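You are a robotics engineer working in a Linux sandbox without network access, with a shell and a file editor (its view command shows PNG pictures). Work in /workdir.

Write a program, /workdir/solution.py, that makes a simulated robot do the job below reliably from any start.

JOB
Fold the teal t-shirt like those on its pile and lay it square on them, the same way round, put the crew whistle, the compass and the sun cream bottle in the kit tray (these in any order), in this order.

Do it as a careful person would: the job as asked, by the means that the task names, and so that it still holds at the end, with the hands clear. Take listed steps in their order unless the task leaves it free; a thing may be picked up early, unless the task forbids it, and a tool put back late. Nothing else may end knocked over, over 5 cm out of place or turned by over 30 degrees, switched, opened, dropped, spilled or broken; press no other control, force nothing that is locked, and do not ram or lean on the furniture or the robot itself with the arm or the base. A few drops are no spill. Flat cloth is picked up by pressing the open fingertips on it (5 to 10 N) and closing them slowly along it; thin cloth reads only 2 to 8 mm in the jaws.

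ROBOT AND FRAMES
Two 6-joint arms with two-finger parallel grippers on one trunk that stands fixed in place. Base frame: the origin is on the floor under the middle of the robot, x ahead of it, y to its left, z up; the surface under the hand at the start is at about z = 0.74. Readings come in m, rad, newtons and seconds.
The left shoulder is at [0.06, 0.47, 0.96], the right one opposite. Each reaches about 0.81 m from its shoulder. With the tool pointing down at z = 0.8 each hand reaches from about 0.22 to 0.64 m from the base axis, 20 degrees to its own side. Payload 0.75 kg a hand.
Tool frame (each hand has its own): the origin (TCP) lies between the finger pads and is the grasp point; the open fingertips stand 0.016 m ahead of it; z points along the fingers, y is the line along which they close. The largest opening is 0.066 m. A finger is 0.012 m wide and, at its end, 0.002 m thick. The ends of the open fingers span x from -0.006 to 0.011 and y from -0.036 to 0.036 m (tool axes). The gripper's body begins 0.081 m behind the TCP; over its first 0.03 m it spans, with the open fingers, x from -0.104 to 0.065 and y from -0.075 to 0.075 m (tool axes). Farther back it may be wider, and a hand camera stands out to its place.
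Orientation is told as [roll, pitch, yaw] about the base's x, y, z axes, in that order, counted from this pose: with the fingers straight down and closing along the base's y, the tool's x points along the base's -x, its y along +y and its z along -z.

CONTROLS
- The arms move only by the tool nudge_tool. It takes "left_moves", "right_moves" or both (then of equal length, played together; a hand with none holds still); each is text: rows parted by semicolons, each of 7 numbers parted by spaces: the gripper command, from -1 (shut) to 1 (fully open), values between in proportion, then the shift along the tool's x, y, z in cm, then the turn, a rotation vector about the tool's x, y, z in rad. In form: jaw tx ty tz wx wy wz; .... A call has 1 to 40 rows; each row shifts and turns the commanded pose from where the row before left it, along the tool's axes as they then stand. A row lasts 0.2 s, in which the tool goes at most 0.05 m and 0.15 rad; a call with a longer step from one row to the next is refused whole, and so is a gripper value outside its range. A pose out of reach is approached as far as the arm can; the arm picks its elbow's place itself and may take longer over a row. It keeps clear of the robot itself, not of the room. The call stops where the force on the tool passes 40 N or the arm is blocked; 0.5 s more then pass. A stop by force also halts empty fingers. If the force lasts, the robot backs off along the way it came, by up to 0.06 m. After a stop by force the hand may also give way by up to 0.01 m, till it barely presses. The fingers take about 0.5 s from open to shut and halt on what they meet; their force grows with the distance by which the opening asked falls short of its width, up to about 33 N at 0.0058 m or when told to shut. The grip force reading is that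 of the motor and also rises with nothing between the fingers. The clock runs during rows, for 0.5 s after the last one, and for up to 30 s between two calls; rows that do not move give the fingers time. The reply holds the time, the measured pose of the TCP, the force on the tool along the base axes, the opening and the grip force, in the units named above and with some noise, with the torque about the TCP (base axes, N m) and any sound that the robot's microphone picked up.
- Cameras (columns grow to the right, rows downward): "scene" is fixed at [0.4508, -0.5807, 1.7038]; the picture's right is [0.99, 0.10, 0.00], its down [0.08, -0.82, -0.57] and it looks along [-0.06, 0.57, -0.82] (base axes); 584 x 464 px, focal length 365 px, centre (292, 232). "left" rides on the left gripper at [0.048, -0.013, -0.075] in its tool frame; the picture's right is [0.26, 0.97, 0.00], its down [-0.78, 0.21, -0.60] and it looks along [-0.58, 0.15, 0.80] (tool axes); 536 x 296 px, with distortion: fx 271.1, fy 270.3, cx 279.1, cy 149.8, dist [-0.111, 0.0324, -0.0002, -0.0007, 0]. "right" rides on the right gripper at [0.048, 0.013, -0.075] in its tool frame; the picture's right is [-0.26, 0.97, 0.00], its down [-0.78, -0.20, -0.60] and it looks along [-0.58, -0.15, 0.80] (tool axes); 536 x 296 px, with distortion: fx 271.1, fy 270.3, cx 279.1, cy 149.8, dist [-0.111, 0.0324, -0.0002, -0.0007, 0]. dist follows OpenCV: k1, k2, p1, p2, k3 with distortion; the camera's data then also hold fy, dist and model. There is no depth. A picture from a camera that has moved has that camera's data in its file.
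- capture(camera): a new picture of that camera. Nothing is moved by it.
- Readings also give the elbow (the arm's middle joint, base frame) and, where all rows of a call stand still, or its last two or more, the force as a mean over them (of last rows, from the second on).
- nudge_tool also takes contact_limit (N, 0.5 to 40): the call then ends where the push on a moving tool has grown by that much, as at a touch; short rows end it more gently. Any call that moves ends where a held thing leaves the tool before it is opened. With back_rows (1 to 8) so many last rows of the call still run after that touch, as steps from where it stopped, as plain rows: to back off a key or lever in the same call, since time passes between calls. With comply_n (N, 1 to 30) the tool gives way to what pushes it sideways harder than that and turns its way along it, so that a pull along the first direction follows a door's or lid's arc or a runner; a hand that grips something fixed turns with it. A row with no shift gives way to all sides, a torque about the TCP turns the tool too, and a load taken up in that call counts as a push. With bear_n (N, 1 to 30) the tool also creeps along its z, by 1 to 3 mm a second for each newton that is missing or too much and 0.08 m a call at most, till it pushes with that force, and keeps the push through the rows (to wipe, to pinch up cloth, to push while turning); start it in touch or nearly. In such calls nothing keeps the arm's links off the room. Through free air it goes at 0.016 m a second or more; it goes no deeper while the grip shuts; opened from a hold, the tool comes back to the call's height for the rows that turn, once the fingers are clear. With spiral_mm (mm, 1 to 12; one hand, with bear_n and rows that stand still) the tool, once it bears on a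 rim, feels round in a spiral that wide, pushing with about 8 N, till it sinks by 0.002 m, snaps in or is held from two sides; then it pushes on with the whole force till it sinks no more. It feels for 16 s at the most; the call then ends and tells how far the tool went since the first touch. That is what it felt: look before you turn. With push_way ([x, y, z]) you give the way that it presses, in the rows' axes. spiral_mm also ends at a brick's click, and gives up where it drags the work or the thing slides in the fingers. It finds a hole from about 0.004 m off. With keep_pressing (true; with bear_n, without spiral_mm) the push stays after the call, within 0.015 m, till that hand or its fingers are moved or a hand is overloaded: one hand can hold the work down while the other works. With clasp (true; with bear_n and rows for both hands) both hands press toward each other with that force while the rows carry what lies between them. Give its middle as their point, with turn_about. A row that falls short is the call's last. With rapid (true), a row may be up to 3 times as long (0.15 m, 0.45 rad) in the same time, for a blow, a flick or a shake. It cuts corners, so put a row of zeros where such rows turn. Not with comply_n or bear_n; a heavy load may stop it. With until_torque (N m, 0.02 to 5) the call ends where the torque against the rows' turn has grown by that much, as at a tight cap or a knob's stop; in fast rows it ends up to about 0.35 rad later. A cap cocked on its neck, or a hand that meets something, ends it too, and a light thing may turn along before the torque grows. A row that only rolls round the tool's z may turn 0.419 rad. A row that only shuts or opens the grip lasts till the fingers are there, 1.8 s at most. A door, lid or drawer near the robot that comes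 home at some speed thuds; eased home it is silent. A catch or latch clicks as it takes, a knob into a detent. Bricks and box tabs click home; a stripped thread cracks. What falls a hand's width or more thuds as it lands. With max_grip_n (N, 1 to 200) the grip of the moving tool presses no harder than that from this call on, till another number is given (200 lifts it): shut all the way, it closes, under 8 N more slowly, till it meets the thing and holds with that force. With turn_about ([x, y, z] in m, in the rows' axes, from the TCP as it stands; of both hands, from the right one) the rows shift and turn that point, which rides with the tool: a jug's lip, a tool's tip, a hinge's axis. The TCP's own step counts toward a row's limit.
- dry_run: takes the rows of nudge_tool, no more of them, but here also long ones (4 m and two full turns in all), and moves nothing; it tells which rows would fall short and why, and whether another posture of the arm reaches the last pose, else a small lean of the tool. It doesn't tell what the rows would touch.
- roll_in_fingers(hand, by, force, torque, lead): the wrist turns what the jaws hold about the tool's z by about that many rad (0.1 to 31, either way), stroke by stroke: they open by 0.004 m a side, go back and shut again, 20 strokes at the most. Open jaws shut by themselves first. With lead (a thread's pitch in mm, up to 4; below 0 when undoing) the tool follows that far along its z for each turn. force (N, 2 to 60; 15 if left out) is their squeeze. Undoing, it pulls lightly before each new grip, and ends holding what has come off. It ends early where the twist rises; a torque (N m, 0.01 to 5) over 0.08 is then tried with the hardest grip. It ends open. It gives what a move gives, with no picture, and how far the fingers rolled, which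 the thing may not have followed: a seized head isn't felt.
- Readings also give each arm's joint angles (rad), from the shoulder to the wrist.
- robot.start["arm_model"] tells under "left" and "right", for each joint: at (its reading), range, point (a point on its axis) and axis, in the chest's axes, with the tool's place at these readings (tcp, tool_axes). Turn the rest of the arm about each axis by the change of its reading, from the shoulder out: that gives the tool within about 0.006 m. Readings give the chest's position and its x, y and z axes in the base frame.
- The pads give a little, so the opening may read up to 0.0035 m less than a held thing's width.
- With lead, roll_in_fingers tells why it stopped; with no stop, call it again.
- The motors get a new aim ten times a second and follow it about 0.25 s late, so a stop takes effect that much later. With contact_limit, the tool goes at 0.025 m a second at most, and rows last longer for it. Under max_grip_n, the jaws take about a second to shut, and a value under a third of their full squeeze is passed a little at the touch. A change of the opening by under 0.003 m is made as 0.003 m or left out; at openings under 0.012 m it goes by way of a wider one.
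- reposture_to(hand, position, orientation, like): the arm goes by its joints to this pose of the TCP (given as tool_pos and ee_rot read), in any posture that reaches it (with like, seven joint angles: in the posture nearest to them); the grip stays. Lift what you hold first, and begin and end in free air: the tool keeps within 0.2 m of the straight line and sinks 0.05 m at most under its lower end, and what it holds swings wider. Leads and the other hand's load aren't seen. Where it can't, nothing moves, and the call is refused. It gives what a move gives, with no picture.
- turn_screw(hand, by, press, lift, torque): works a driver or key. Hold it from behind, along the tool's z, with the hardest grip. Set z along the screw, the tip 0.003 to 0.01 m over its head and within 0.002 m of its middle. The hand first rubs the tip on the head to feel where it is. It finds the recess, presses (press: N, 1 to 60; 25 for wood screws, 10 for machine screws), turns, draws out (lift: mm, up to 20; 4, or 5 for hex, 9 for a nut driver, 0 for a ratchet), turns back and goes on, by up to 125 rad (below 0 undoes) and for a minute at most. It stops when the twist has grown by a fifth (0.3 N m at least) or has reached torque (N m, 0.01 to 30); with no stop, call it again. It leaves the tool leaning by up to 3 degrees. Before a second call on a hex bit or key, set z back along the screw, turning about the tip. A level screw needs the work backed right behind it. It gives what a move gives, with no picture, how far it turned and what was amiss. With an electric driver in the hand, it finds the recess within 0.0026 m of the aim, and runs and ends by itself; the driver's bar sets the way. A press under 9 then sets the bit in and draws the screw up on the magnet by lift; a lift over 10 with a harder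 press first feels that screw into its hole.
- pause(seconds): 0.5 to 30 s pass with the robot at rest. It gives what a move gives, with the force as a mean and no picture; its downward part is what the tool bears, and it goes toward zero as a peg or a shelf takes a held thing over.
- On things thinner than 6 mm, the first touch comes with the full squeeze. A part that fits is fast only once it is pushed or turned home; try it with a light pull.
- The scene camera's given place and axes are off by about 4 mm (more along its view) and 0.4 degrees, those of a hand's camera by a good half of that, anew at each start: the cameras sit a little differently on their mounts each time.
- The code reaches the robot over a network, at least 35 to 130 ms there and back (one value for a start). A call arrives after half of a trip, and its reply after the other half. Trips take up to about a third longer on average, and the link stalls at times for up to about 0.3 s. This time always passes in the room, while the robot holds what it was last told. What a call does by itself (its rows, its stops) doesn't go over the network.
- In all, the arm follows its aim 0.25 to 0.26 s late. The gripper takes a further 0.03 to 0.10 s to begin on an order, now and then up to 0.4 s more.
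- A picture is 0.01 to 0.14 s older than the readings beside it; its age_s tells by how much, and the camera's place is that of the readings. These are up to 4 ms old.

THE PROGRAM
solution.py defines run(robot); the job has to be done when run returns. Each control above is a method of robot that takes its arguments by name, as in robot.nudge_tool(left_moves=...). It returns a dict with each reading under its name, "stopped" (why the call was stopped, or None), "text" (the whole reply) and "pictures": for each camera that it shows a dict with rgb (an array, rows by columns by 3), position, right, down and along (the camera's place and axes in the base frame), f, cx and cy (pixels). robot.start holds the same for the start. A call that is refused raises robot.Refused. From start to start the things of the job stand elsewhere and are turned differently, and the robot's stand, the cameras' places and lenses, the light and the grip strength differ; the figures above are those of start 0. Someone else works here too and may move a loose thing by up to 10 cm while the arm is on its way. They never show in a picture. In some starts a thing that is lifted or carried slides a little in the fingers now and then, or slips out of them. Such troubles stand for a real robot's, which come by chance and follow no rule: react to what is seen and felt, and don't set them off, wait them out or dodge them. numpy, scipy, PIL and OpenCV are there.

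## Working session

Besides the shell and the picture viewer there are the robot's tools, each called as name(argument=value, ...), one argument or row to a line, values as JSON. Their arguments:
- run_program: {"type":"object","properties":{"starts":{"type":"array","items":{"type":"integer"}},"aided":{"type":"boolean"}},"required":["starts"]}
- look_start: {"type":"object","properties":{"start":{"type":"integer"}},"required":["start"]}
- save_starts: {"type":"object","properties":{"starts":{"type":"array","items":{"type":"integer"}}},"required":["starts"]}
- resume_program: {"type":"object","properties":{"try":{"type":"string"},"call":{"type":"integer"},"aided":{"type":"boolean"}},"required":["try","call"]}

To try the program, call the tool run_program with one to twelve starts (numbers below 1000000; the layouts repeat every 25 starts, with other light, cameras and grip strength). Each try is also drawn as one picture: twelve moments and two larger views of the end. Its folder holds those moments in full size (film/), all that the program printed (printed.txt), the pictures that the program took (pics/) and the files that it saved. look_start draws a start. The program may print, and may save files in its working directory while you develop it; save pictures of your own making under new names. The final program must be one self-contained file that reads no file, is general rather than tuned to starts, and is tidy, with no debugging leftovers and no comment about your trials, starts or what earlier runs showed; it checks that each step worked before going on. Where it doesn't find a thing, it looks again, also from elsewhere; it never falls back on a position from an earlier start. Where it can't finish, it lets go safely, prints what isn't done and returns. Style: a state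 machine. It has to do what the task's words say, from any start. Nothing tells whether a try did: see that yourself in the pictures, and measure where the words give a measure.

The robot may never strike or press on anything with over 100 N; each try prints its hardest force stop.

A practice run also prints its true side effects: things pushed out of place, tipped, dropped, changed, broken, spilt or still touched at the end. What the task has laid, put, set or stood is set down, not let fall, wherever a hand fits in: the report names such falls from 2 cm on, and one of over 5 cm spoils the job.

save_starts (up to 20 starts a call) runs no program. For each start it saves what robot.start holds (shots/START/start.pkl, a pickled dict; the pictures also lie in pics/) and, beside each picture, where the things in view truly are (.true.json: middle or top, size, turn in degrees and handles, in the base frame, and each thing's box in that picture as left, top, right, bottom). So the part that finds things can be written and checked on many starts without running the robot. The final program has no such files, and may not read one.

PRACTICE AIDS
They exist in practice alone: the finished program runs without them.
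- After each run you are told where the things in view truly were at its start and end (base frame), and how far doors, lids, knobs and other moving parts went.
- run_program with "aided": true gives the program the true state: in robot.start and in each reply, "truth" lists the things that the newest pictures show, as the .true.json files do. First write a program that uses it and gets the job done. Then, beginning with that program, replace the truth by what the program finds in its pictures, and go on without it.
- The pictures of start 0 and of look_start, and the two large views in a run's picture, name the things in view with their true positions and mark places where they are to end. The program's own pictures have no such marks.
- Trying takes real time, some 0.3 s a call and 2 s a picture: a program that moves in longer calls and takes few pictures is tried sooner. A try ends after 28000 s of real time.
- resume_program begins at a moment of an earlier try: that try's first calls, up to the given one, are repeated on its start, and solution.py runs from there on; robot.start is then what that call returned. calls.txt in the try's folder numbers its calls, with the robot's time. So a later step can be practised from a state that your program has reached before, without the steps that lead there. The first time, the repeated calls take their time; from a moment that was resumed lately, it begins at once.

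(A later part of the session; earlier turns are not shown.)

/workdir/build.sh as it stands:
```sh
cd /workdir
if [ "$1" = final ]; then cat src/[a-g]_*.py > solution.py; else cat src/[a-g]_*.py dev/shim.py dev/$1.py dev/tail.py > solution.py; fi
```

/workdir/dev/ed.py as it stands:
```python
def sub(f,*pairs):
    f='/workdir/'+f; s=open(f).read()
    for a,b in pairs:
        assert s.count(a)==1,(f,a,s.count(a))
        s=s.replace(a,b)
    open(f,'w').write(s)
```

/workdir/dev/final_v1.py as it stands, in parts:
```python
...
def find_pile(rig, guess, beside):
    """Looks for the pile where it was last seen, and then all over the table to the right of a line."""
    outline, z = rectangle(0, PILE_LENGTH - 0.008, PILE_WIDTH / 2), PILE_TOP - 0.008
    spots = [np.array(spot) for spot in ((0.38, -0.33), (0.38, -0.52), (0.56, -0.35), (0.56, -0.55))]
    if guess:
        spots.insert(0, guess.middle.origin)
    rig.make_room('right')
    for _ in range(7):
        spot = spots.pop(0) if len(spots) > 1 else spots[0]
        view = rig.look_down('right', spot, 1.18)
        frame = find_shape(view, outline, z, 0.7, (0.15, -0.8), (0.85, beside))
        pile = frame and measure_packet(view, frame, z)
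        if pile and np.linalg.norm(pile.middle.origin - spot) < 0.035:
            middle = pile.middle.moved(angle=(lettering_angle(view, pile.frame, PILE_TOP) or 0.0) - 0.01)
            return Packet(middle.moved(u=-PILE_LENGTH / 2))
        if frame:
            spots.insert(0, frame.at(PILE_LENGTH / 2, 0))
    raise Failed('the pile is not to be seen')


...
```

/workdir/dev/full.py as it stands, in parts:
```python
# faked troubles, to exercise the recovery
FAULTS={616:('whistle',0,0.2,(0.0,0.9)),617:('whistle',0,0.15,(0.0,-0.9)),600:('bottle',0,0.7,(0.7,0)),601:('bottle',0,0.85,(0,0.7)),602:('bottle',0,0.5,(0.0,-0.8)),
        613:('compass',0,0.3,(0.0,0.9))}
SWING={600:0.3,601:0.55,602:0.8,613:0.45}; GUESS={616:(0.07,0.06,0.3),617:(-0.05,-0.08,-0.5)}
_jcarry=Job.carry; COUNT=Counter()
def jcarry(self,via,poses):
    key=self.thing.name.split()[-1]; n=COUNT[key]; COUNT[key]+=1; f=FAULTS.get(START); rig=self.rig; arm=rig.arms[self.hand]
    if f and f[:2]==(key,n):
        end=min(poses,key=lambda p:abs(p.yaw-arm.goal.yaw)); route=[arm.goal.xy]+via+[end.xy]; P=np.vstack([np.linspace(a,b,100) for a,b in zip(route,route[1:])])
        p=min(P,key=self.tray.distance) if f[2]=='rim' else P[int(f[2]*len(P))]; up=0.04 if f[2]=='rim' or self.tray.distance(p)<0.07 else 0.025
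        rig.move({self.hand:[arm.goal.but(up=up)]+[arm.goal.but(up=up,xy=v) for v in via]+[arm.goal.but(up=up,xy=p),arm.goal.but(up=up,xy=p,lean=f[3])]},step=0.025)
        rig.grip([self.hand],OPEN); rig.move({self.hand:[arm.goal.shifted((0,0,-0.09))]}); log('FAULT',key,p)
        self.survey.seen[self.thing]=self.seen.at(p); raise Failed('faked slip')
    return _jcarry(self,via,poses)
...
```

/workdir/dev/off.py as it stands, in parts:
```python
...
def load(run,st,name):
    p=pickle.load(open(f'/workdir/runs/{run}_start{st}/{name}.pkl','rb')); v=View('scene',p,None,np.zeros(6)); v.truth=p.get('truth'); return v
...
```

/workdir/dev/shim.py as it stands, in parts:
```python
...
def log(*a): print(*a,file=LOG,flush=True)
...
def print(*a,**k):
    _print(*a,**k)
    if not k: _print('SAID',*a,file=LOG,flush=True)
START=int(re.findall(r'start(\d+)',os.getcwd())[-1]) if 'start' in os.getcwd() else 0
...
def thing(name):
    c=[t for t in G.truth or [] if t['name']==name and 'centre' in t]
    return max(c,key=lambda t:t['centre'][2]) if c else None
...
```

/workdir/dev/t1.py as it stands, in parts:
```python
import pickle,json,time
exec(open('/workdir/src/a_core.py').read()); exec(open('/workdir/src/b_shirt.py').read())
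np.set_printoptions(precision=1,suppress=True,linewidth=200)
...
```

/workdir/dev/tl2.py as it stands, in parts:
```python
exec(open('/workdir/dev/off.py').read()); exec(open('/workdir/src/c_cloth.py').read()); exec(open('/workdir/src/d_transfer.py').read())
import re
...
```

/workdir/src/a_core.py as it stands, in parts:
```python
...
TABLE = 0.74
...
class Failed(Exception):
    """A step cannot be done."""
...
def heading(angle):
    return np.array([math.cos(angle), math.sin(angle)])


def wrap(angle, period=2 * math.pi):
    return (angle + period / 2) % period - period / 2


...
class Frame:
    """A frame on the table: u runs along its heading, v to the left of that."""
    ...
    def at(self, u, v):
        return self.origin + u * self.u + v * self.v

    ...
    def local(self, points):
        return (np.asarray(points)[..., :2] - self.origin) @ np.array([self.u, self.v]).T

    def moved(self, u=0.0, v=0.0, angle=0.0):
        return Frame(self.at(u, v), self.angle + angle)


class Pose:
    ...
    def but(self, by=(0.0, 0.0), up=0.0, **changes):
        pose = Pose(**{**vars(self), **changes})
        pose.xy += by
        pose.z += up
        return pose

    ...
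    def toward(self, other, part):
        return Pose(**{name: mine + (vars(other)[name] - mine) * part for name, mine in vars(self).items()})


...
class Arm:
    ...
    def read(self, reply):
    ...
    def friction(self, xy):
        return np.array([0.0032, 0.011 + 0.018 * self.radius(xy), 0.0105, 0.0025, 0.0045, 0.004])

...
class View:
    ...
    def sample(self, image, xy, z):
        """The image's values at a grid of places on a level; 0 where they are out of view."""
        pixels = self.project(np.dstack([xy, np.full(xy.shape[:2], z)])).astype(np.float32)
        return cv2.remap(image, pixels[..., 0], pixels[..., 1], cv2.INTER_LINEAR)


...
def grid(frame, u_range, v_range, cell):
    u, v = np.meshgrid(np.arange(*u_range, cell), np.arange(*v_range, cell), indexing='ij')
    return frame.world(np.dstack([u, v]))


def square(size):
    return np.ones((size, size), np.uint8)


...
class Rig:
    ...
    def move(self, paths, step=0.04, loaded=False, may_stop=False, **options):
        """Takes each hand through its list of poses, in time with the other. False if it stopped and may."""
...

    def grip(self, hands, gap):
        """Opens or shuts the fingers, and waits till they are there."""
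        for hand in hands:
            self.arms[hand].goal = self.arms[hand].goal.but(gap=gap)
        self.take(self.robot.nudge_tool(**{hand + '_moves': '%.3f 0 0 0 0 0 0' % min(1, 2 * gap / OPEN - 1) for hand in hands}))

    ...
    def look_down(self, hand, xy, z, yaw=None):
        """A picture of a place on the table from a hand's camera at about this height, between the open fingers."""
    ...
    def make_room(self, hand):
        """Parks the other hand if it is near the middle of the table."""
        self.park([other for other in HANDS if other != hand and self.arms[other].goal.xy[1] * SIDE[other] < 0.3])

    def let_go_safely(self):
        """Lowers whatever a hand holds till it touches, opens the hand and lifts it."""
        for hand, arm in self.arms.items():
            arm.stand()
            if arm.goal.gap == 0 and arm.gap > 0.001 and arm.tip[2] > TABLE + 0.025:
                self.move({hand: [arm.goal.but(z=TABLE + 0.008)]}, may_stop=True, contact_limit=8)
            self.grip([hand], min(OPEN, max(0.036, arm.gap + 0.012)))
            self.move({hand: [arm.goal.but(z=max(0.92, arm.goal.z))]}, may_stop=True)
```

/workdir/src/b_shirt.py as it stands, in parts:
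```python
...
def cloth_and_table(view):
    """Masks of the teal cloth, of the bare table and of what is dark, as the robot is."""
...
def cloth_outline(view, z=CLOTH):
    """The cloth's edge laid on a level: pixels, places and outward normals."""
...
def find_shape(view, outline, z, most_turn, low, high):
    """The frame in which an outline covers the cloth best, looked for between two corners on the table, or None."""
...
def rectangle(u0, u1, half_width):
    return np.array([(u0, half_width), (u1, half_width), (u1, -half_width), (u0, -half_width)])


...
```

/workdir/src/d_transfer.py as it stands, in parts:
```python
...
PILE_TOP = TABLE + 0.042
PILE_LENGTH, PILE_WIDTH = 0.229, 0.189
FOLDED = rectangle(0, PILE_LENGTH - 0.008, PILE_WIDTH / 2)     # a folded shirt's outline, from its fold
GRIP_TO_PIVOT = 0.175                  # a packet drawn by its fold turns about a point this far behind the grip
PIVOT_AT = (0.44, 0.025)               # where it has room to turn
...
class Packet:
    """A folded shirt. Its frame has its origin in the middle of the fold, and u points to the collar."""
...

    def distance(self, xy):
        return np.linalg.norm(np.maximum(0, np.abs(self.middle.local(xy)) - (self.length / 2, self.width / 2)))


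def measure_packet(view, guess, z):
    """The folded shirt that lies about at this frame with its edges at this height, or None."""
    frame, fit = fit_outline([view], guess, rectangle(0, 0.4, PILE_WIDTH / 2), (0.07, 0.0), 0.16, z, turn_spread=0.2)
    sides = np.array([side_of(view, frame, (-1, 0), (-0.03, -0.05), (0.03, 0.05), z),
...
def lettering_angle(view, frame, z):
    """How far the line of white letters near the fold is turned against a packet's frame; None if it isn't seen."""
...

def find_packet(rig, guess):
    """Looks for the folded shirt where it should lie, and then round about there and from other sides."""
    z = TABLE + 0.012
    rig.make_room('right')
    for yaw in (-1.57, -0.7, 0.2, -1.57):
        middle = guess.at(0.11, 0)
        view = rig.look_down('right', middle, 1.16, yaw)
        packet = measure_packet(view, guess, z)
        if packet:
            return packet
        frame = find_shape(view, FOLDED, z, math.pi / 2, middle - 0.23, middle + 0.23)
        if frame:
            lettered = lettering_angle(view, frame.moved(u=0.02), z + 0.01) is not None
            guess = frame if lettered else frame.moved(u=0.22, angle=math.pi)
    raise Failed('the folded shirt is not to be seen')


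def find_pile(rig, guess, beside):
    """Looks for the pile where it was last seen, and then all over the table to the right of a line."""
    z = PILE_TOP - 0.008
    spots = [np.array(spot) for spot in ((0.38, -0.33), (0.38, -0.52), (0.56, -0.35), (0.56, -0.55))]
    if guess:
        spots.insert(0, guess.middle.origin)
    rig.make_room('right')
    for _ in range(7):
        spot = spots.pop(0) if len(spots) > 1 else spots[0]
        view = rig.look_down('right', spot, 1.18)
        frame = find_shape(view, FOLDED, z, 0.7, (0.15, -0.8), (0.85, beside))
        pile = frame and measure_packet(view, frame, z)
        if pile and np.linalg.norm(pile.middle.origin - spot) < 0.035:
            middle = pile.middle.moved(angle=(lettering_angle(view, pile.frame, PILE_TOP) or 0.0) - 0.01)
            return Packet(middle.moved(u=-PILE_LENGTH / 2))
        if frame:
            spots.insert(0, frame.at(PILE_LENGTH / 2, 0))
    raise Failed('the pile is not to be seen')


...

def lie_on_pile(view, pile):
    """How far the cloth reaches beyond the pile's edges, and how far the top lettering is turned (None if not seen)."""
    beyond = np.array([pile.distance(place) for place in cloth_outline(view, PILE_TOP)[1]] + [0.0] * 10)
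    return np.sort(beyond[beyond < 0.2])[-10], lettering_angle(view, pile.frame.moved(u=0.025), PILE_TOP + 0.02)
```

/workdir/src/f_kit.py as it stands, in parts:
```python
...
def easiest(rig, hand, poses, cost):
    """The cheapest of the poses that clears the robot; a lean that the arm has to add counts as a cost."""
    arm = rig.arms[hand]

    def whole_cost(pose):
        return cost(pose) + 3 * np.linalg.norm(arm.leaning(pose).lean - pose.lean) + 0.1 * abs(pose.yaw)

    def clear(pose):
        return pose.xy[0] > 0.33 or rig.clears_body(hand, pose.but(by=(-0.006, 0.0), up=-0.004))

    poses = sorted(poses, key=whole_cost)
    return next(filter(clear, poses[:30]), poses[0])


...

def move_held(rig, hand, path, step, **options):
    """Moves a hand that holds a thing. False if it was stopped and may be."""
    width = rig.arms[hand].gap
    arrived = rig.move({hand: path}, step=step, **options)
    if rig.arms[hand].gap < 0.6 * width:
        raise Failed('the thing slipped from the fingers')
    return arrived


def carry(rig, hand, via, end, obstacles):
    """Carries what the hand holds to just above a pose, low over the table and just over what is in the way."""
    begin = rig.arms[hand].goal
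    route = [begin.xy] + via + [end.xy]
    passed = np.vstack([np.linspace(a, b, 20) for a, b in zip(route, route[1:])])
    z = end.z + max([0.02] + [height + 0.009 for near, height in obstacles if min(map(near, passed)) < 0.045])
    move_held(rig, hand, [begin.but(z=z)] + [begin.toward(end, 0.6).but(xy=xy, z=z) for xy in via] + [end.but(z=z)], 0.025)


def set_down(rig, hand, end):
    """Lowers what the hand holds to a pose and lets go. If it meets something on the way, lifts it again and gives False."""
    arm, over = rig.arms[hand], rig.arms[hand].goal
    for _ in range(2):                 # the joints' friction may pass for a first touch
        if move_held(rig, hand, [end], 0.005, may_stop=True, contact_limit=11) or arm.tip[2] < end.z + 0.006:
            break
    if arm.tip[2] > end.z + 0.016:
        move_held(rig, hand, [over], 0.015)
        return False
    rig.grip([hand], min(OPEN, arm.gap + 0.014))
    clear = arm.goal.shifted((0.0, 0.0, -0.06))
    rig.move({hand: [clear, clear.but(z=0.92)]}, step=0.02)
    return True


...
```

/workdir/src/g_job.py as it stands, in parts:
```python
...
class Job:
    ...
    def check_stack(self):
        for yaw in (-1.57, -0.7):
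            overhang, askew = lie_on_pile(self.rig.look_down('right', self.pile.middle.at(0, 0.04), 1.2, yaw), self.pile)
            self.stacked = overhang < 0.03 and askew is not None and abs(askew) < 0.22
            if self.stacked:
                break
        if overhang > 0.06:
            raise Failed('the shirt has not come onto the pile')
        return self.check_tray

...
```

```bash
cd /workdir && for s in 600 601 602 613 616 617; do echo == $s; grep "measure_packet\|FAULT\|STATE swing\|STATE stack\|STACK" runs/040_start$s/log.txt | cut -c1-130 | head -16; done
```

```text
== 600
   measure_packet check_packet_r0 (0.473,0.048,3.15) L=0.240 W=0.187 rel [0.004 0.005] -0.01
   measure_packet check_packet_r1 (0.284,-0.368,0.19) L=0.222 W=0.180 rel [ 0.004 -0.006] 0.05
STATE swing c63
FAULT swing
   measure_packet NONE
   measure_packet check_packet_r3 (0.422,0.015,0.19) L=0.243 W=0.187 rel [0.    0.006] 0.01
   measure_packet check_packet_r4 (0.285,-0.369,0.19) L=0.222 W=0.179 rel [ 0.    -0.006] 0.05
STATE stack c80
   lie_on_pile STACK (np.float64(0.0765698656137215), np.float64(2.220446049250313e-16))
   lie_on_pile STACK (np.float64(0.10362176745168675), np.float64(2.220446049250313e-16))
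== 601
   measure_packet check_packet_r0 (0.467,0.058,3.16) L=0.207 W=0.174 rel [0.01  0.006] -0.01
   measure_packet check_packet_r1 (0.222,-0.297,0.03) L=0.221 W=0.179 rel [0.007 0.003] 0.03
   measure_packet check_packet_r2 (0.221,-0.289,-0.04) L=0.221 W=0.178 rel [0.001 0.011] -0.04
STATE swing c66
FAULT swing
   measure_packet NONE
   measure_packet NONE
   measure_packet check_packet_r5 (0.446,0.022,0.98) L=0.241 W=0.178 rel [-0.003  0.01 ] -0.04
   measure_packet check_packet_r6 (0.222,-0.290,-0.03) L=0.222 W=0.178 rel [-0.003  0.01 ] -0.03
STATE swing c85
   measure_packet check_packet_r7 (0.446,0.024,0.96) L=0.227 W=0.178 rel [0.001 0.001] -0.02
   measure_packet check_packet_r8 (0.222,-0.289,-0.03) L=0.221 W=0.178 rel [-0.003  0.011] -0.03
STATE swing c130
   measure_packet check_packet_r9 (0.446,0.022,0.97) L=0.227 W=0.178 rel [-0.001 -0.001] 0.01
   measure_packet check_packet_r10 (0.221,-0.291,-0.02) L=0.221 W=0.178 rel [0.001 0.01 ] -0.02
STATE swing c175
== 602
   measure_packet check_packet_r0 (0.470,0.035,3.06) L=0.234 W=0.192 rel [0.007 0.006] -0.07
   measure_packet check_packet_r1 (0.262,-0.300,-0.31) L=0.221 W=0.178 rel [ 0.007 -0.005] -0.03
STATE swing c62
FAULT swing
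   measure_packet NONE
   measure_packet check_packet_r3 (0.488,0.023,2.05) L=0.227 W=0.194 rel [-0.004 -0.005] 0.06
   measure_packet check_packet_r4 (0.259,-0.306,-0.26) L=0.221 W=0.177 rel [-0.003  0.012] -0.05
STATE swing c79
   measure_packet check_packet_r5 (0.296,0.141,-0.01) L=0.221 W=0.188 rel [ 0.026 -0.034] 0.24
   measure_packet check_packet_r6 (0.260,-0.305,-0.26) L=0.221 W=0.177 rel [-0.002  0.012] -0.05
STATE stack c98
   lie_on_pile STACK (np.float64(0.030913965576336383), np.float64(2.220446049250313e-16))
   lie_on_pile STACK (np.float64(0.023961207695845574), np.float64(2.220446049250313e-16))
FAULT bottle [ 0.58 -0.1 ]
== 613
   measure_packet check_packet_r0 (0.481,0.019,2.94) L=0.216 W=0.198 rel [-0.004  0.032] -0.20
   measure_packet check_packet_r1 (0.256,-0.319,0.17) L=0.219 W=0.175 rel [-0.001  0.004] -0.04
STATE swing c63
FAULT swing
   measure_packet NONE
   measure_packet NONE
   measure_packet check_packet_r4 (0.482,0.175,-0.96) L=0.213 W=0.204 rel [0.012 0.025] -0.16
   measure_packet check_packet_r5 (0.256,-0.317,0.15) L=0.220 W=0.176 rel [-0.001 -0.007] 0.08
STATE swing c82
   measure_packet check_packet_r6 (0.353,0.044,0.04) L=0.238 W=0.188 rel [-0.02   0.022] -0.11
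   measure_packet check_packet_r7 (0.256,-0.314,0.14) L=0.220 W=0.177 rel [-0.001  0.006] -0.00
STATE stack c94
   lie_on_pile STACK (np.float64(0.03157462992213078), np.float64(2.220446049250313e-16))
   lie_on_pile STACK (np.float64(0.032512469888428625), np.float64(2.220446049250313e-16))
FAULT compass [0.47  0.387]
== 616
FAULT guess
   measure_packet NONE
   measure_packet check_packet_r1 (0.246,0.042,0.01) L=0.235 W=0.183 rel [ 0.    -0.009] 0.04
   measure_packet check_packet_r2 (0.308,-0.368,0.21) L=0.222 W=0.178 rel [-0.003  0.016] -0.07
   measure_packet check_packet_r3 (0.310,-0.369,0.23) L=0.219 W=0.177 rel [0.009 0.014] -0.05
STATE stack c67
   lie_on_pile STACK (np.float64(0.017418001899575666), np.float64(0.11000000000000032))
FAULT whistle [0.431 0.44 ]
== 617
FAULT guess
   measure_packet check_packet_r0 (0.471,0.054,3.12) L=0.221 W=0.190 rel [0.015 0.09 ] 0.51
   measure_packet check_packet_r1 (0.247,-0.282,-0.06) L=0.220 W=0.175 rel [0.007 0.014] -0.06
   measure_packet check_packet_r2 (0.245,-0.281,-0.06) L=0.221 W=0.177 rel [0.    0.015] -0.06
STATE swing c64
FAULT guess
   measure_packet NONE
   measure_packet NONE
   measure_packet check_packet_r5 (0.251,0.069,0.10) L=0.227 W=0.188 rel [0.005 0.001] -0.01
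   measure_packet check_packet_r6 (0.245,-0.281,-0.05) L=0.221 W=0.178 rel [0.    0.015] -0.05
STATE stack c81
   lie_on_pile STACK (np.float64(0.010896370046605028), np.float64(0.0850000000000003))
FAULT whistle [0.521 0.43 ]
```

```bash
cd /workdir && cat dev/show.py dev/off.py; python - <<'E'
import pickle,glob,cv2,numpy as np
ims=[]
for f in ['040_start600/check_packet_r0','040_start600/check_packet_r1','040_start600/check_packet_r2','040_start601/check_packet_r3','040_start602/check_packet_r2','040_start613/check_packet_r2','040_start617/check_stack_r0','040_start602/check_stack_r0','040_start616/check_stack_r0']:
    ims.append(pickle.load(open(f'runs/{f}.pkl','rb'))['rgb'])
cv2.imwrite('dev/t.png',np.vstack([np.hstack(ims[i:i+3]) for i in (0,3,6)])[...,::-1])
E
```

```text
"""show.py run starts cols name:x:y:half:z ...  (z<0: crop of the raw picture round the point at |z|)"""
exec(open('/workdir/dev/off.py').read())
run,sts,cols=sys.argv[1],sys.argv[2].split(','),int(sys.argv[3]); N=int(os.environ.get('N',300)); ims=[]
for st in sts:
  r=run
  if '/' in st: r,st=st.split('/')
  for spec in sys.argv[4:]:
    n,*a=spec.split(':')
    try: v=load(r,st,n)
    except Exception: ims.append(np.zeros((N,N,3),np.uint8)); continue
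    if not a: im=cv2.resize(v.rgb,(N,N*v.rgb.shape[0]//v.rgb.shape[1]),interpolation=cv2.INTER_AREA)
    else:
        if a[0]=='p':
            T=max([t for t in json.load(open(f'/workdir/shots/{int(st)%25}/pics/000_right.true.json'))['things']+json.load(open(f'/workdir/shots/{int(st)%25}/pics/000_scene.true.json'))['things'] if t['name']=='folded teal t-shirt' and 'centre' in t] or [dict(centre=[0.305,-0.382,0] if int(st)%25==18 else [0.416,-0.439,0],yaw=-89 if int(st)%25==18 else -93)],key=lambda t:t['centre'][2]); a=T['centre'][:2]+a[1:]
        elif a[0]=='c':
            T=None; c=cloth_and_table(v)[0]; c=cv2.erode(c,square(15)); k,lab,stats,cen=cv2.connectedComponentsWithStats(c); i=1+np.argmin(np.linalg.norm(cen[1:]-(279,120),axis=1)/np.sqrt(stats[1:,4])); a=list(v.on_level([cen[i]],0.755)[0])+a[1:]
        else: T=None
        x,y,h,z=map(float,a)
        if z>0:
            im=ortho(v,z,x-h,x+h,y-h,y+h,2*h/N)[:N,:N].copy()
            if T: draw(im,Frame(T['centre'][:2],math.radians(T['yaw']+90)).world(rectangle(-0.1145,0.1145,0.0945)),x+h,y+h,2*h/N,(255,60,60))
        else:
            P=np.array([x,y,-z]); p=v.project(P); w=h*v.lens[0,0]/np.linalg.norm(P-v.position); s=N/(2*w)
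            im=cv2.warpAffine(v.rgb,np.array([[s,0,N/2-s*p[0]],[0,s,N/2-s*p[1]]]),(N,N),flags=cv2.INTER_CUBIC)
    im=np.clip(im*1.25,0,255).astype(np.uint8); cv2.putText(im,f'{st} {n}',(2,12),0,0.45,(0,0,255),1); ims.append(im)
save(ims,cols)
import pickle,json,time,sys,glob,os
from PIL import Image
for f in sorted(glob.glob('/workdir/src/[a-f]*.py')): exec(open(f).read())
np.set_printoptions(precision=3,suppress=True,linewidth=200)
def load(run,st,name):
    p=pickle.load(open(f'/workdir/runs/{run}_start{st}/{name}.pkl','rb')); v=View('scene',p,None,np.zeros(6)); v.truth=p.get('truth'); return v
def ortho(v,z,x0,x1,y0,y1,res):
    return v.sample(v.rgb,grid(Frame((x1,y1),math.pi),(0,x1-x0),(0,y1-y0),res),z)
def draw(im,P,x1,y1,res,col,closed=True):
    q=np.round((np.array([y1,x1])-np.asarray(P)[:,::-1])/res*8).astype(np.int32)
    if closed: cv2.polylines(im,[q],True,col,1,cv2.LINE_AA,3)
    else:
        for a in q//8: cv2.circle(im,(int(a[0]),int(a[1])),0,col,-1)
def save(ims,cols,f='/workdir/dev/t.png'):
    H=max(i.shape[0] for i in ims); W=max(i.shape[1] for i in ims); ims=[np.pad(i,((0,H-i.shape[0]),(0,W-i.shape[1]),(0,0))) for i in ims]
    ims+=[ims[0]*0]*(-len(ims)%cols); Image.fromarray(np.vstack([np.hstack(ims[i:i+cols]) for i in range(0,len(ims),cols)])).save(f)
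```

View /workdir/dev/t.png

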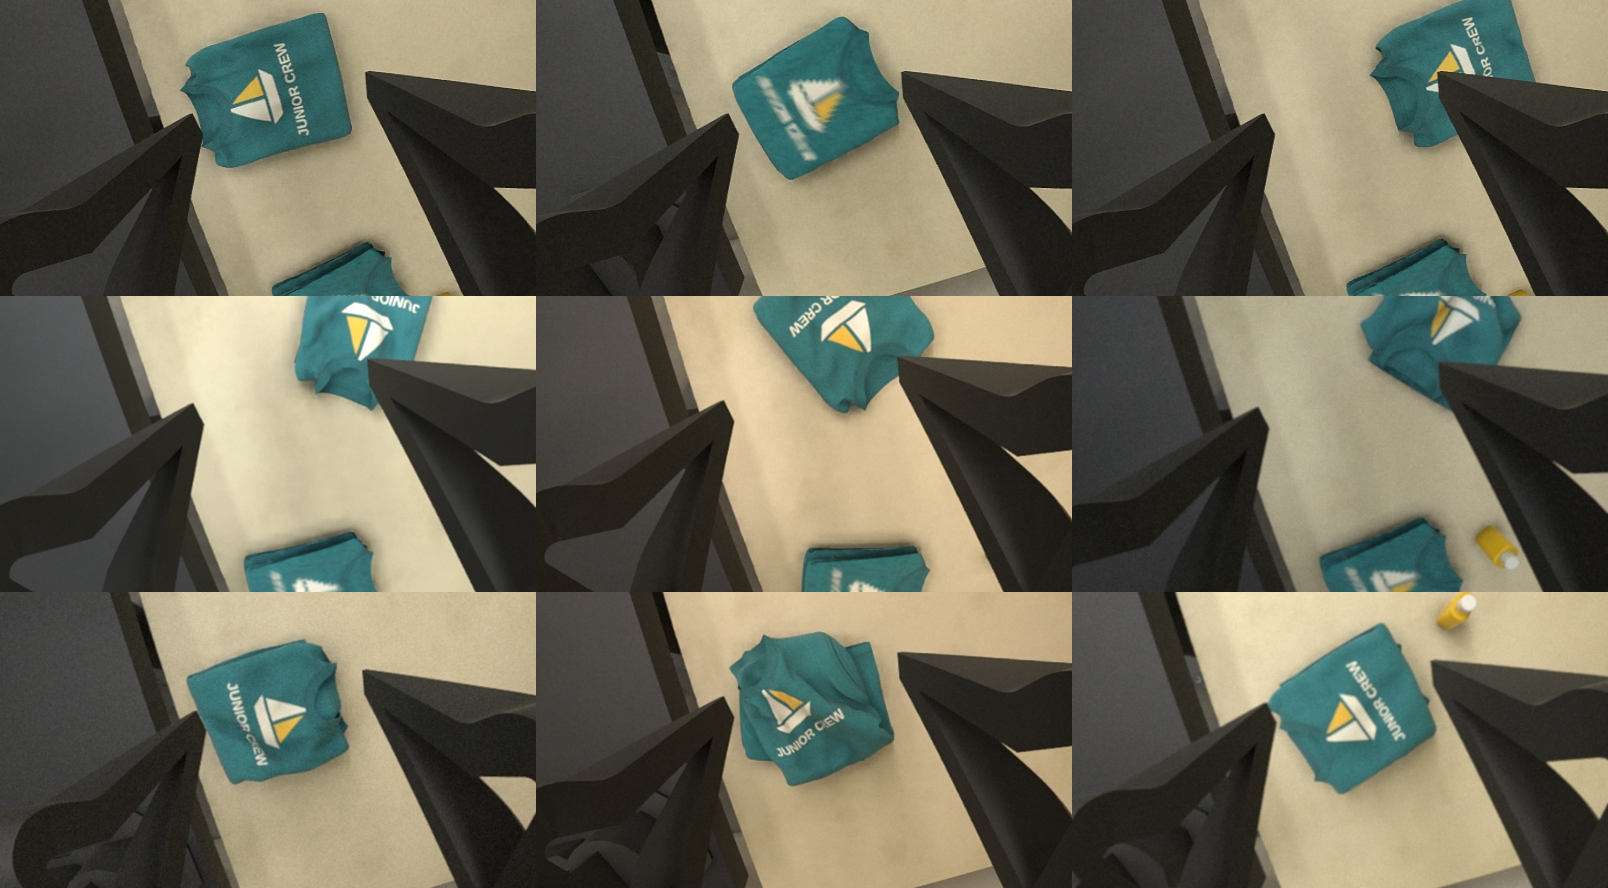

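```bash
cd /workdir && cat > dev/pr.py <<'E'
exec(open('/workdir/dev/off.py').read())
PRINT_AT=(0,0); SAIL_BEARING=0
def find_print(view, middle, z):
    places = grid(Frame(middle, 0.0), (-0.22, 0.22), (-0.22, 0.22), 0.002)
    cloth = view.sample(cloth_and_table(view)[0], places, z)
    rims = cv2.findContours(cloth, cv2.RETR_EXTERNAL, cv2.CHAIN_APPROX_SIMPLE)[0]
    if not rims:
        return None
    shirt = cv2.erode(cv2.fillConvexPoly(np.zeros_like(cloth), cv2.convexHull(max(rims, key=cv2.contourArea)), 1), square(15)) > 0
    red, _, blue = view.sample(view.rgb.astype(np.float32), places, z).transpose(2, 0, 1)
    ink = shirt & (red > 2.2 * np.median(red[cloth > 0]))
    yellow = ink & (blue < 0.5 * red)
    white = ink & ~yellow
    if min(yellow.sum(),white.sum()) < 30: return None
    w,y=places[white].mean(0),places[yellow].mean(0)
    return Frame(w, math.atan2(*(y-w)[::-1])),np.linalg.norm(y-w),white.sum(),yellow.sum()
def lie(S):
    C=np.array(S['corners'])[:,:2]; n=np.array(S['neck'][:2]); o=np.argsort(np.linalg.norm(C-n,axis=1)); f=C[o[2:]].mean(0)
    return Frame(f,math.atan2(*(n-f)[::-1]))
import re
R={}
for d in sorted(sum((glob.glob(f'/workdir/runs/{r}_start*') for r in sys.argv[1].split(',')),[])):
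    run,st=os.path.basename(d).split('_start'); L=open(d+'/log.txt').read()
    pics=[re.search(r'pic (\w+)',b).group(1) for b in L.split('STATE check_packet')[1:]]+['check_stack_r0']
    for k,name in enumerate(pics):
        try: v=load(run,st,name); S=[t for t in v.truth if t['name']=='teal t-shirt'][0]
        except Exception: continue
        F=lie(S); z=0.81 if 'stack' in name else 0.765
        r=find_print(v,F.at(0.11,0),z); kind='stack' if 'stack' in name else 'first' if k==0 else 'later'
        if not r: print(st,name,'none'); continue
        R.setdefault(kind,[]).append(np.r_[F.local(r[0].origin)*1000,100*wrap(r[0].angle-F.angle),r[1]*1000,r[2:]])
for k,v in R.items():
    v=np.array(v); print(k,len(v),'\n mean',v.mean(0).round(),'std',v.std(0).round(),'\n min',v.min(0).round(),'max',v.max(0).round())
E
python dev/pr.py 038,039
```

```text
first 24 
 mean [ 92.   3. -59.  33. 985. 142.] std [ 5.  5.  5.  1. 73. 11.] 
 min [ 80.  -8. -69.  29. 809. 124.] max [ 101.   12.  -49.   37. 1120.  162.]
later 25 
 mean [ 91.   4. -60.  32. 981. 149.] std [ 8.  5.  4.  1. 59. 10.] 
 min [ 68.  -8. -69.  30. 897. 121.] max [ 103.   12.  -53.   33. 1109.  167.]
stack 24 
 mean [ 88.   1. -66.  33. 970. 148.] std [ 8.  4.  4.  1. 60. 10.] 
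 min [ 71.  -8. -73.  31. 888. 113.] max [ 103.    9.  -57.   34. 1103.  164.]
```

```bash
cd /workdir && cat > dev/pl.py <<'E'
exec(open('/workdir/dev/off.py').read())
import re
def la(view, frame, z, cell, jitter):
    places = grid(frame.moved(angle=jitter), (0.01, 0.1), (-0.09, 0.09), cell) if jitter else grid(frame, (0.025, 0.085), (-0.075, 0.075), cell)
    red = view.sample(view.rgb[..., 0].astype(np.float32), places, z)
    cloth = view.sample(cloth_and_table(view)[0], places, z) > 0
    letters = frame.local(places[red > max(1.5 * np.median(red[cloth]), (np.median(red[cloth]) + red.max()) / 2)])
    def sharpness(angle):
        counts = np.histogram(letters @ heading(angle), 120, (-0.005, 0.115))[0]
        return (np.diff(cv2.GaussianBlur(counts[None].astype(float), (0, 0), 1.5)) ** 2).sum()
    return max(np.arange(-0.25, 0.25, 0.005), key=sharpness)
rows=[]
for d in sorted(sum((glob.glob(f'/workdir/runs/{r}_start*') for r in sys.argv[1].split(',')),[])):
    run,st=os.path.basename(d).split('_start'); L=open(d+'/log.txt').read()
    for n,x,y,a in re.findall(r'measure_packet (\w+) \(([-.\d]+),([-.\d]+),([-.\d]+)\)',L):
        if float(y)>-0.2: continue
        v=load(run,st,n); P=sorted([t for t in v.truth if t['name']=='folded teal t-shirt' and 'centre' in t],key=lambda t:t['centre'][2])
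        if not P: continue
        F=Frame((float(x),float(y)),float(a)); t=math.radians(P[-1]['yaw']+90)-F.angle
        rows.append([-t,la(v,F,PILE_TOP,0.0015,0),t,la(v,F,PILE_TOP,0.0015,0)-t,la(v,F,PILE_TOP,0.001,0)-t,la(v,F,PILE_TOP,0.0005,0)-t])
r=np.array(rows); print(len(r),'zeros',(abs(r[:,1])<1e-6).sum()); print('mean',r.mean(0),'std',r.std(0),'max',abs(r).max(0))
E
python dev/pl.py 038,039
```

```text
64 zeros 11
mean [-0.018  0.03   0.018  0.011  0.014  0.012] std [0.03  0.024 0.03  0.012 0.012 0.011] max [0.077 0.075 0.077 0.04  0.042 0.04 ]
```

```bash
cd /workdir && python - <<'E'
import sys; sys.path.insert(0,'dev')
from ed import sub
sub('src/d_transfer.py',
("""FOLDED = rectangle(0, PILE_LENGTH - 0.008, PILE_WIDTH / 2)     # a folded shirt's outline, from its fold
""","""PRINT_AT = (0.091, 0.003)              # the middle of the print's white parts on a folded shirt
SAIL_BEARING = -0.62                   # which way its yellow sail lies from there
"""),
("""    def distance(self, xy):
        return np.linalg.norm(np.maximum(0, np.abs(self.middle.local(xy)) - (self.length / 2, self.width / 2)))
""","""    def distance(self, xy):
        return np.linalg.norm(np.maximum(0, np.abs(self.middle.local(xy)) - (self.length / 2, self.width / 2)))

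    def lies_like(self, other, shift, angle):
        return (np.linalg.norm(self.middle.origin - other.middle.origin) < shift
                and abs(wrap(self.frame.angle - other.frame.angle)) < angle)
"""),
("""def find_packet(rig, guess):
    \"\"\"Looks for the folded shirt where it should lie, and then round about there and from other sides.\"\"\"
    z = TABLE + 0.012
    rig.make_room('right')
    for yaw in (-1.57, -0.7, 0.2, -1.57):
        middle = guess.at(0.11, 0)
        view = rig.look_down('right', middle, 1.16, yaw)
        packet = measure_packet(view, guess, z)
        if packet:
            return packet
        frame = find_shape(view, FOLDED, z, math.pi / 2, middle - 0.23, middle + 0.23)
        if frame:
            lettered = lettering_angle(view, frame.moved(u=0.02), z + 0.01) is not None
            guess = frame if lettered else frame.moved(u=0.22, angle=math.pi)
""","""def packet_by_print(view, near, z):
    \"\"\"The folded shirt near this place, placed roughly by the print on its front, or None if that isn't seen.\"\"\"
    places = grid(Frame(near, 0.0), (-0.22, 0.22), (-0.22, 0.22), 0.002)
    cloth = view.sample(cloth_and_table(view)[0], places, z)
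    if not cloth.any():
        return None
    rim = max(cv2.findContours(cloth, cv2.RETR_EXTERNAL, cv2.CHAIN_APPROX_SIMPLE)[0], key=cv2.contourArea)
    front = cv2.erode(cv2.fillConvexPoly(np.zeros_like(cloth), cv2.convexHull(rim), 1), square(15)) > 0
    red, _, blue = view.sample(view.rgb.astype(np.float32), places, z).transpose(2, 0, 1)
    ink = front & (red > 2.2 * np.median(red[cloth > 0]))
    white, yellow = places[ink & (blue >= 0.5 * red)], places[ink & (blue < 0.5 * red)]
    if min(len(white), len(yellow)) < 30:
        return None
    bearing = math.atan2(*(yellow.mean(0) - white.mean(0))[::-1])
    return Packet(Frame(white.mean(0), bearing - SAIL_BEARING).moved(*-np.array(PRINT_AT)))


def find_packet(rig, frame):
    \"\"\"Looks for the folded shirt where it should lie, and then where its print shows it to be and from other sides.\"\"\"
    guess = Packet(frame)
    rig.make_room('right')
    for yaw in (-1.57, -1.57, -0.7, 0.2, -1.2):
        view = rig.look_down('right', guess.frame.at(0.11, 0), 1.16, yaw)
        seen = packet_by_print(view, guess.middle.origin, TABLE + 0.025) or guess
        packet = measure_packet(view, guess.frame, TABLE + 0.012)
        if packet and packet.lies_like(guess, 0.06, 0.45) and packet.lies_like(seen, 0.05, 0.35):
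            return packet
        guess = seen
"""),
("""    z = PILE_TOP - 0.008
""","""    outline, z = rectangle(0, PILE_LENGTH - 0.008, PILE_WIDTH / 2), PILE_TOP - 0.008
"""),
("find_shape(view, FOLDED, z, 0.7,","find_shape(view, outline, z, 0.7,"),
("""def lie_on_pile(view, pile):
    \"\"\"How far the cloth reaches beyond the pile's edges, and how far the top lettering is turned (None if not seen).\"\"\"
    beyond = np.array([pile.distance(place) for place in cloth_outline(view, PILE_TOP)[1]] + [0.0] * 10)
    return np.sort(beyond[beyond < 0.2])[-10], lettering_angle(view, pile.frame.moved(u=0.025), PILE_TOP + 0.02)
""","""def lie_on_pile(view, pile):
    \"\"\"How far the cloth reaches beyond the pile's edges, and whether the top shirt's print lies as the pile's did.\"\"\"
    beyond = np.array([pile.distance(place) for place in cloth_outline(view, PILE_TOP)[1]] + [0.0] * 10)
    top = packet_by_print(view, pile.middle.origin, PILE_TOP + 0.028)
    return np.sort(beyond[beyond < 0.2])[-10], bool(top) and top.lies_like(pile, 0.035, 0.25)
"""))
sub('src/g_job.py',
("overhang, askew = lie_on_pile","overhang, aligned = lie_on_pile"),
("overhang < 0.03 and askew is not None and abs(askew) < 0.22","overhang < 0.03 and aligned"))
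sub('src/a_core.py',
("""    def grip(self, hands, gap):""","""    def lower(self, hand, z):
        \"\"\"Lowers a hand to a height, or till it touches. A free first step takes up the joints' friction.\"\"\"
        arm = self.arms[hand]
        for _ in range(2):
            self.move({hand: [arm.goal.but(z=max(z, arm.tip[2] - 0.004))]}, may_stop=True)
            below = arm.goal.but(xy=arm.tip[:2], z=z)
            if self.move({hand: [below]}, step=0.005, may_stop=True, contact_limit=11) or arm.tip[2] < z + 0.006:
                break

    def grip(self, hands, gap):"""),
("self.move({hand: [arm.goal.but(z=TABLE + 0.008)]}, may_stop=True, contact_limit=8)","self.lower(hand, TABLE + 0.008)"))
sub('src/f_kit.py',
("""def move_held(rig, hand, path, step, **options):
    \"\"\"Moves a hand that holds a thing. False if it was stopped and may be.\"\"\"
    width = rig.arms[hand].gap
    arrived = rig.move({hand: path}, step=step, **options)
    if rig.arms[hand].gap < 0.6 * width:
        raise Failed('the thing slipped from the fingers')
    return arrived
""","""def check_hold(arm, width):
    if arm.gap < 0.6 * width:
        raise Failed('the thing slipped from the fingers')
"""),
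("""    begin = rig.arms[hand].goal
""","""    arm = rig.arms[hand]
    begin, width = arm.goal, arm.gap
"""),
("""    move_held(rig, hand, [begin.but(z=z)] + [begin.toward(end, 0.6).but(xy=xy, z=z) for xy in via] + [end.but(z=z)], 0.025)
""","""    rig.move({hand: [begin.but(z=z)] + [begin.toward(end, 0.6).but(xy=xy, z=z) for xy in via] + [end.but(z=z)]}, step=0.025)
    check_hold(arm, width)
"""),
("""    arm, over = rig.arms[hand], rig.arms[hand].goal
    for _ in range(2):                 # the joints' friction may pass for a first touch
        if move_held(rig, hand, [end], 0.005, may_stop=True, contact_limit=11) or arm.tip[2] < end.z + 0.006:
            break
    if arm.tip[2] > end.z + 0.016:
        move_held(rig, hand, [over], 0.015)
""","""    arm = rig.arms[hand]
    over, width = arm.goal, arm.gap
    rig.lower(hand, end.z)
    check_hold(arm, width)
    if arm.tip[2] > end.z + 0.016:
        rig.move({hand: [over]}, step=0.015)
"""))
E
grep -h -A8 "STATE pass_on\|STATE put_in_tray" runs/038_start4{00,05,06}/log.txt | grep "move_held\|STOP" | cut -c1-110 | head -50
cat > dev/pr2.py <<'E'
exec(open('/workdir/dev/off.py').read())
import re
for d in sorted(sum((glob.glob(f'/workdir/runs/{r}_start*') for r in sys.argv[1].split(',')),[])):
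    run,st=os.path.basename(d).split('_start')
    try: S=pickle.load(open(d+'/check_stack_state.pk','rb')); v=load(run,st,'check_stack_r0')
    except Exception: continue
    f=S['pile'][0]; pile=Packet(Frame(f['origin'],f['angle'])); top=packet_by_print(v,pile.middle.origin,PILE_TOP+0.028)
    print(st,lie_on_pile(v,pile)[1],top and (pile.middle.local(top.middle.origin)*1000).round(),top and round(wrap(top.frame.angle-pile.frame.angle),2),end=' | ')
E
python dev/pr2.py 038,039,040
```

```text
400 True [ 4. -6.] -0.11 | 405 True [ 2. -2.] -0.02 | 406 True [  1. -12.] -0.09 | 407 True [14. -3.] -0.03 | 408 True [7. 2.] -0.17 | 409 True [-1.  1.] -0.02 | 411 True [ 6. -3.] -0.03 | 412 True [ 4. -1.] -0.03 | 414 True [-0. -7.] 0.04 | 421 True [6. 2.] -0.06 | 423 True [13.  2.] -0.05 | 424 True [10. -9.] -0.13 | 500 True [ 7. -5.] -0.06 | 501 True [-4. -2.] -0.02 | 502 True [ 0. -2.] -0.08 | 503 True [ 5. -8.] -0.0 | 504 True [6. 1.] -0.03 | 510 True [11. -3.] -0.13 | 513 True [ 11. -14.] -0.07 | 515 True [ 6. -7.] -0.04 | 516 True [  5. -11.] -0.06 | 517 True [13. -4.] -0.06 | 519 True [ 7. -4.] -0.07 | 520 True [  8. -12.] -0.12 | 600 False [-18. -10.] 3.12 | 602 False [-40.   1.] 2.49 | 613 False [-12.  17.] -1.51 | 616 False [-23. -11.] -2.92 | 617 True [ 5. -6.] -0.08 | 
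```

```bash
cd /workdir && python - <<'E'
import sys; sys.path.insert(0,'dev')
from ed import sub
sub('dev/full.py',
("""FAULTS={616:('whistle',0,0.2,(0.0,0.9)),617:('whistle',0,0.15,(0.0,-0.9)),600:('bottle',0,0.7,(0.7,0)),601:('bottle',0,0.85,(0,0.7)),602:('bottle',0,0.5,(0.0,-0.8)),
        613:('compass',0,0.3,(0.0,0.9))}
SWING={600:0.3,601:0.55,602:0.8,613:0.45}; GUESS={616:(0.07,0.06,0.3),617:(-0.05,-0.08,-0.5)}""",
"""FAULTS={650:('bottle',0,0.7,(0.7,0))}
TRAYS={651:(0,(0.045,0)),652:(1,(0,-0.05)),663:(3,(0.0,0.08)),666:(0,(0,0.05))}
SWING={650:0.3,651:0.55,652:0.8,663:0.45}; GUESS={666:(0.07,0.06,0.3)}"""),
("""    if f and f[:2]==(key,n):""","""    t=TRAYS.get(START)
    if t and sum(COUNT.values())-1==t[0]:
        self.tray=self.tray.at(self.tray.frame.origin+t[1]); poses=[p.but(by=t[1]) for p in poses]; log('FAULT tray')
    if f and f[:2]==(key,n):"""))
E
bash build.sh full && python dev/fake2.py 3 slip move 2>&1 | tail -12
```

```text
pick_up: the compass is no longer where it was
put_in_tray: a move was stopped: slipped
  set compass [0.014 0.051] z 0.008
  set whistle [ 0.003 -0.025] z 0.008
  set sun cream bottle [-0.148 -0.369] z 0.028
  set sun cream bottle [-0.038  0.003] z 0.035
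Not done: the t-shirt is not folded square onto its pile
time 292 calls 185
```

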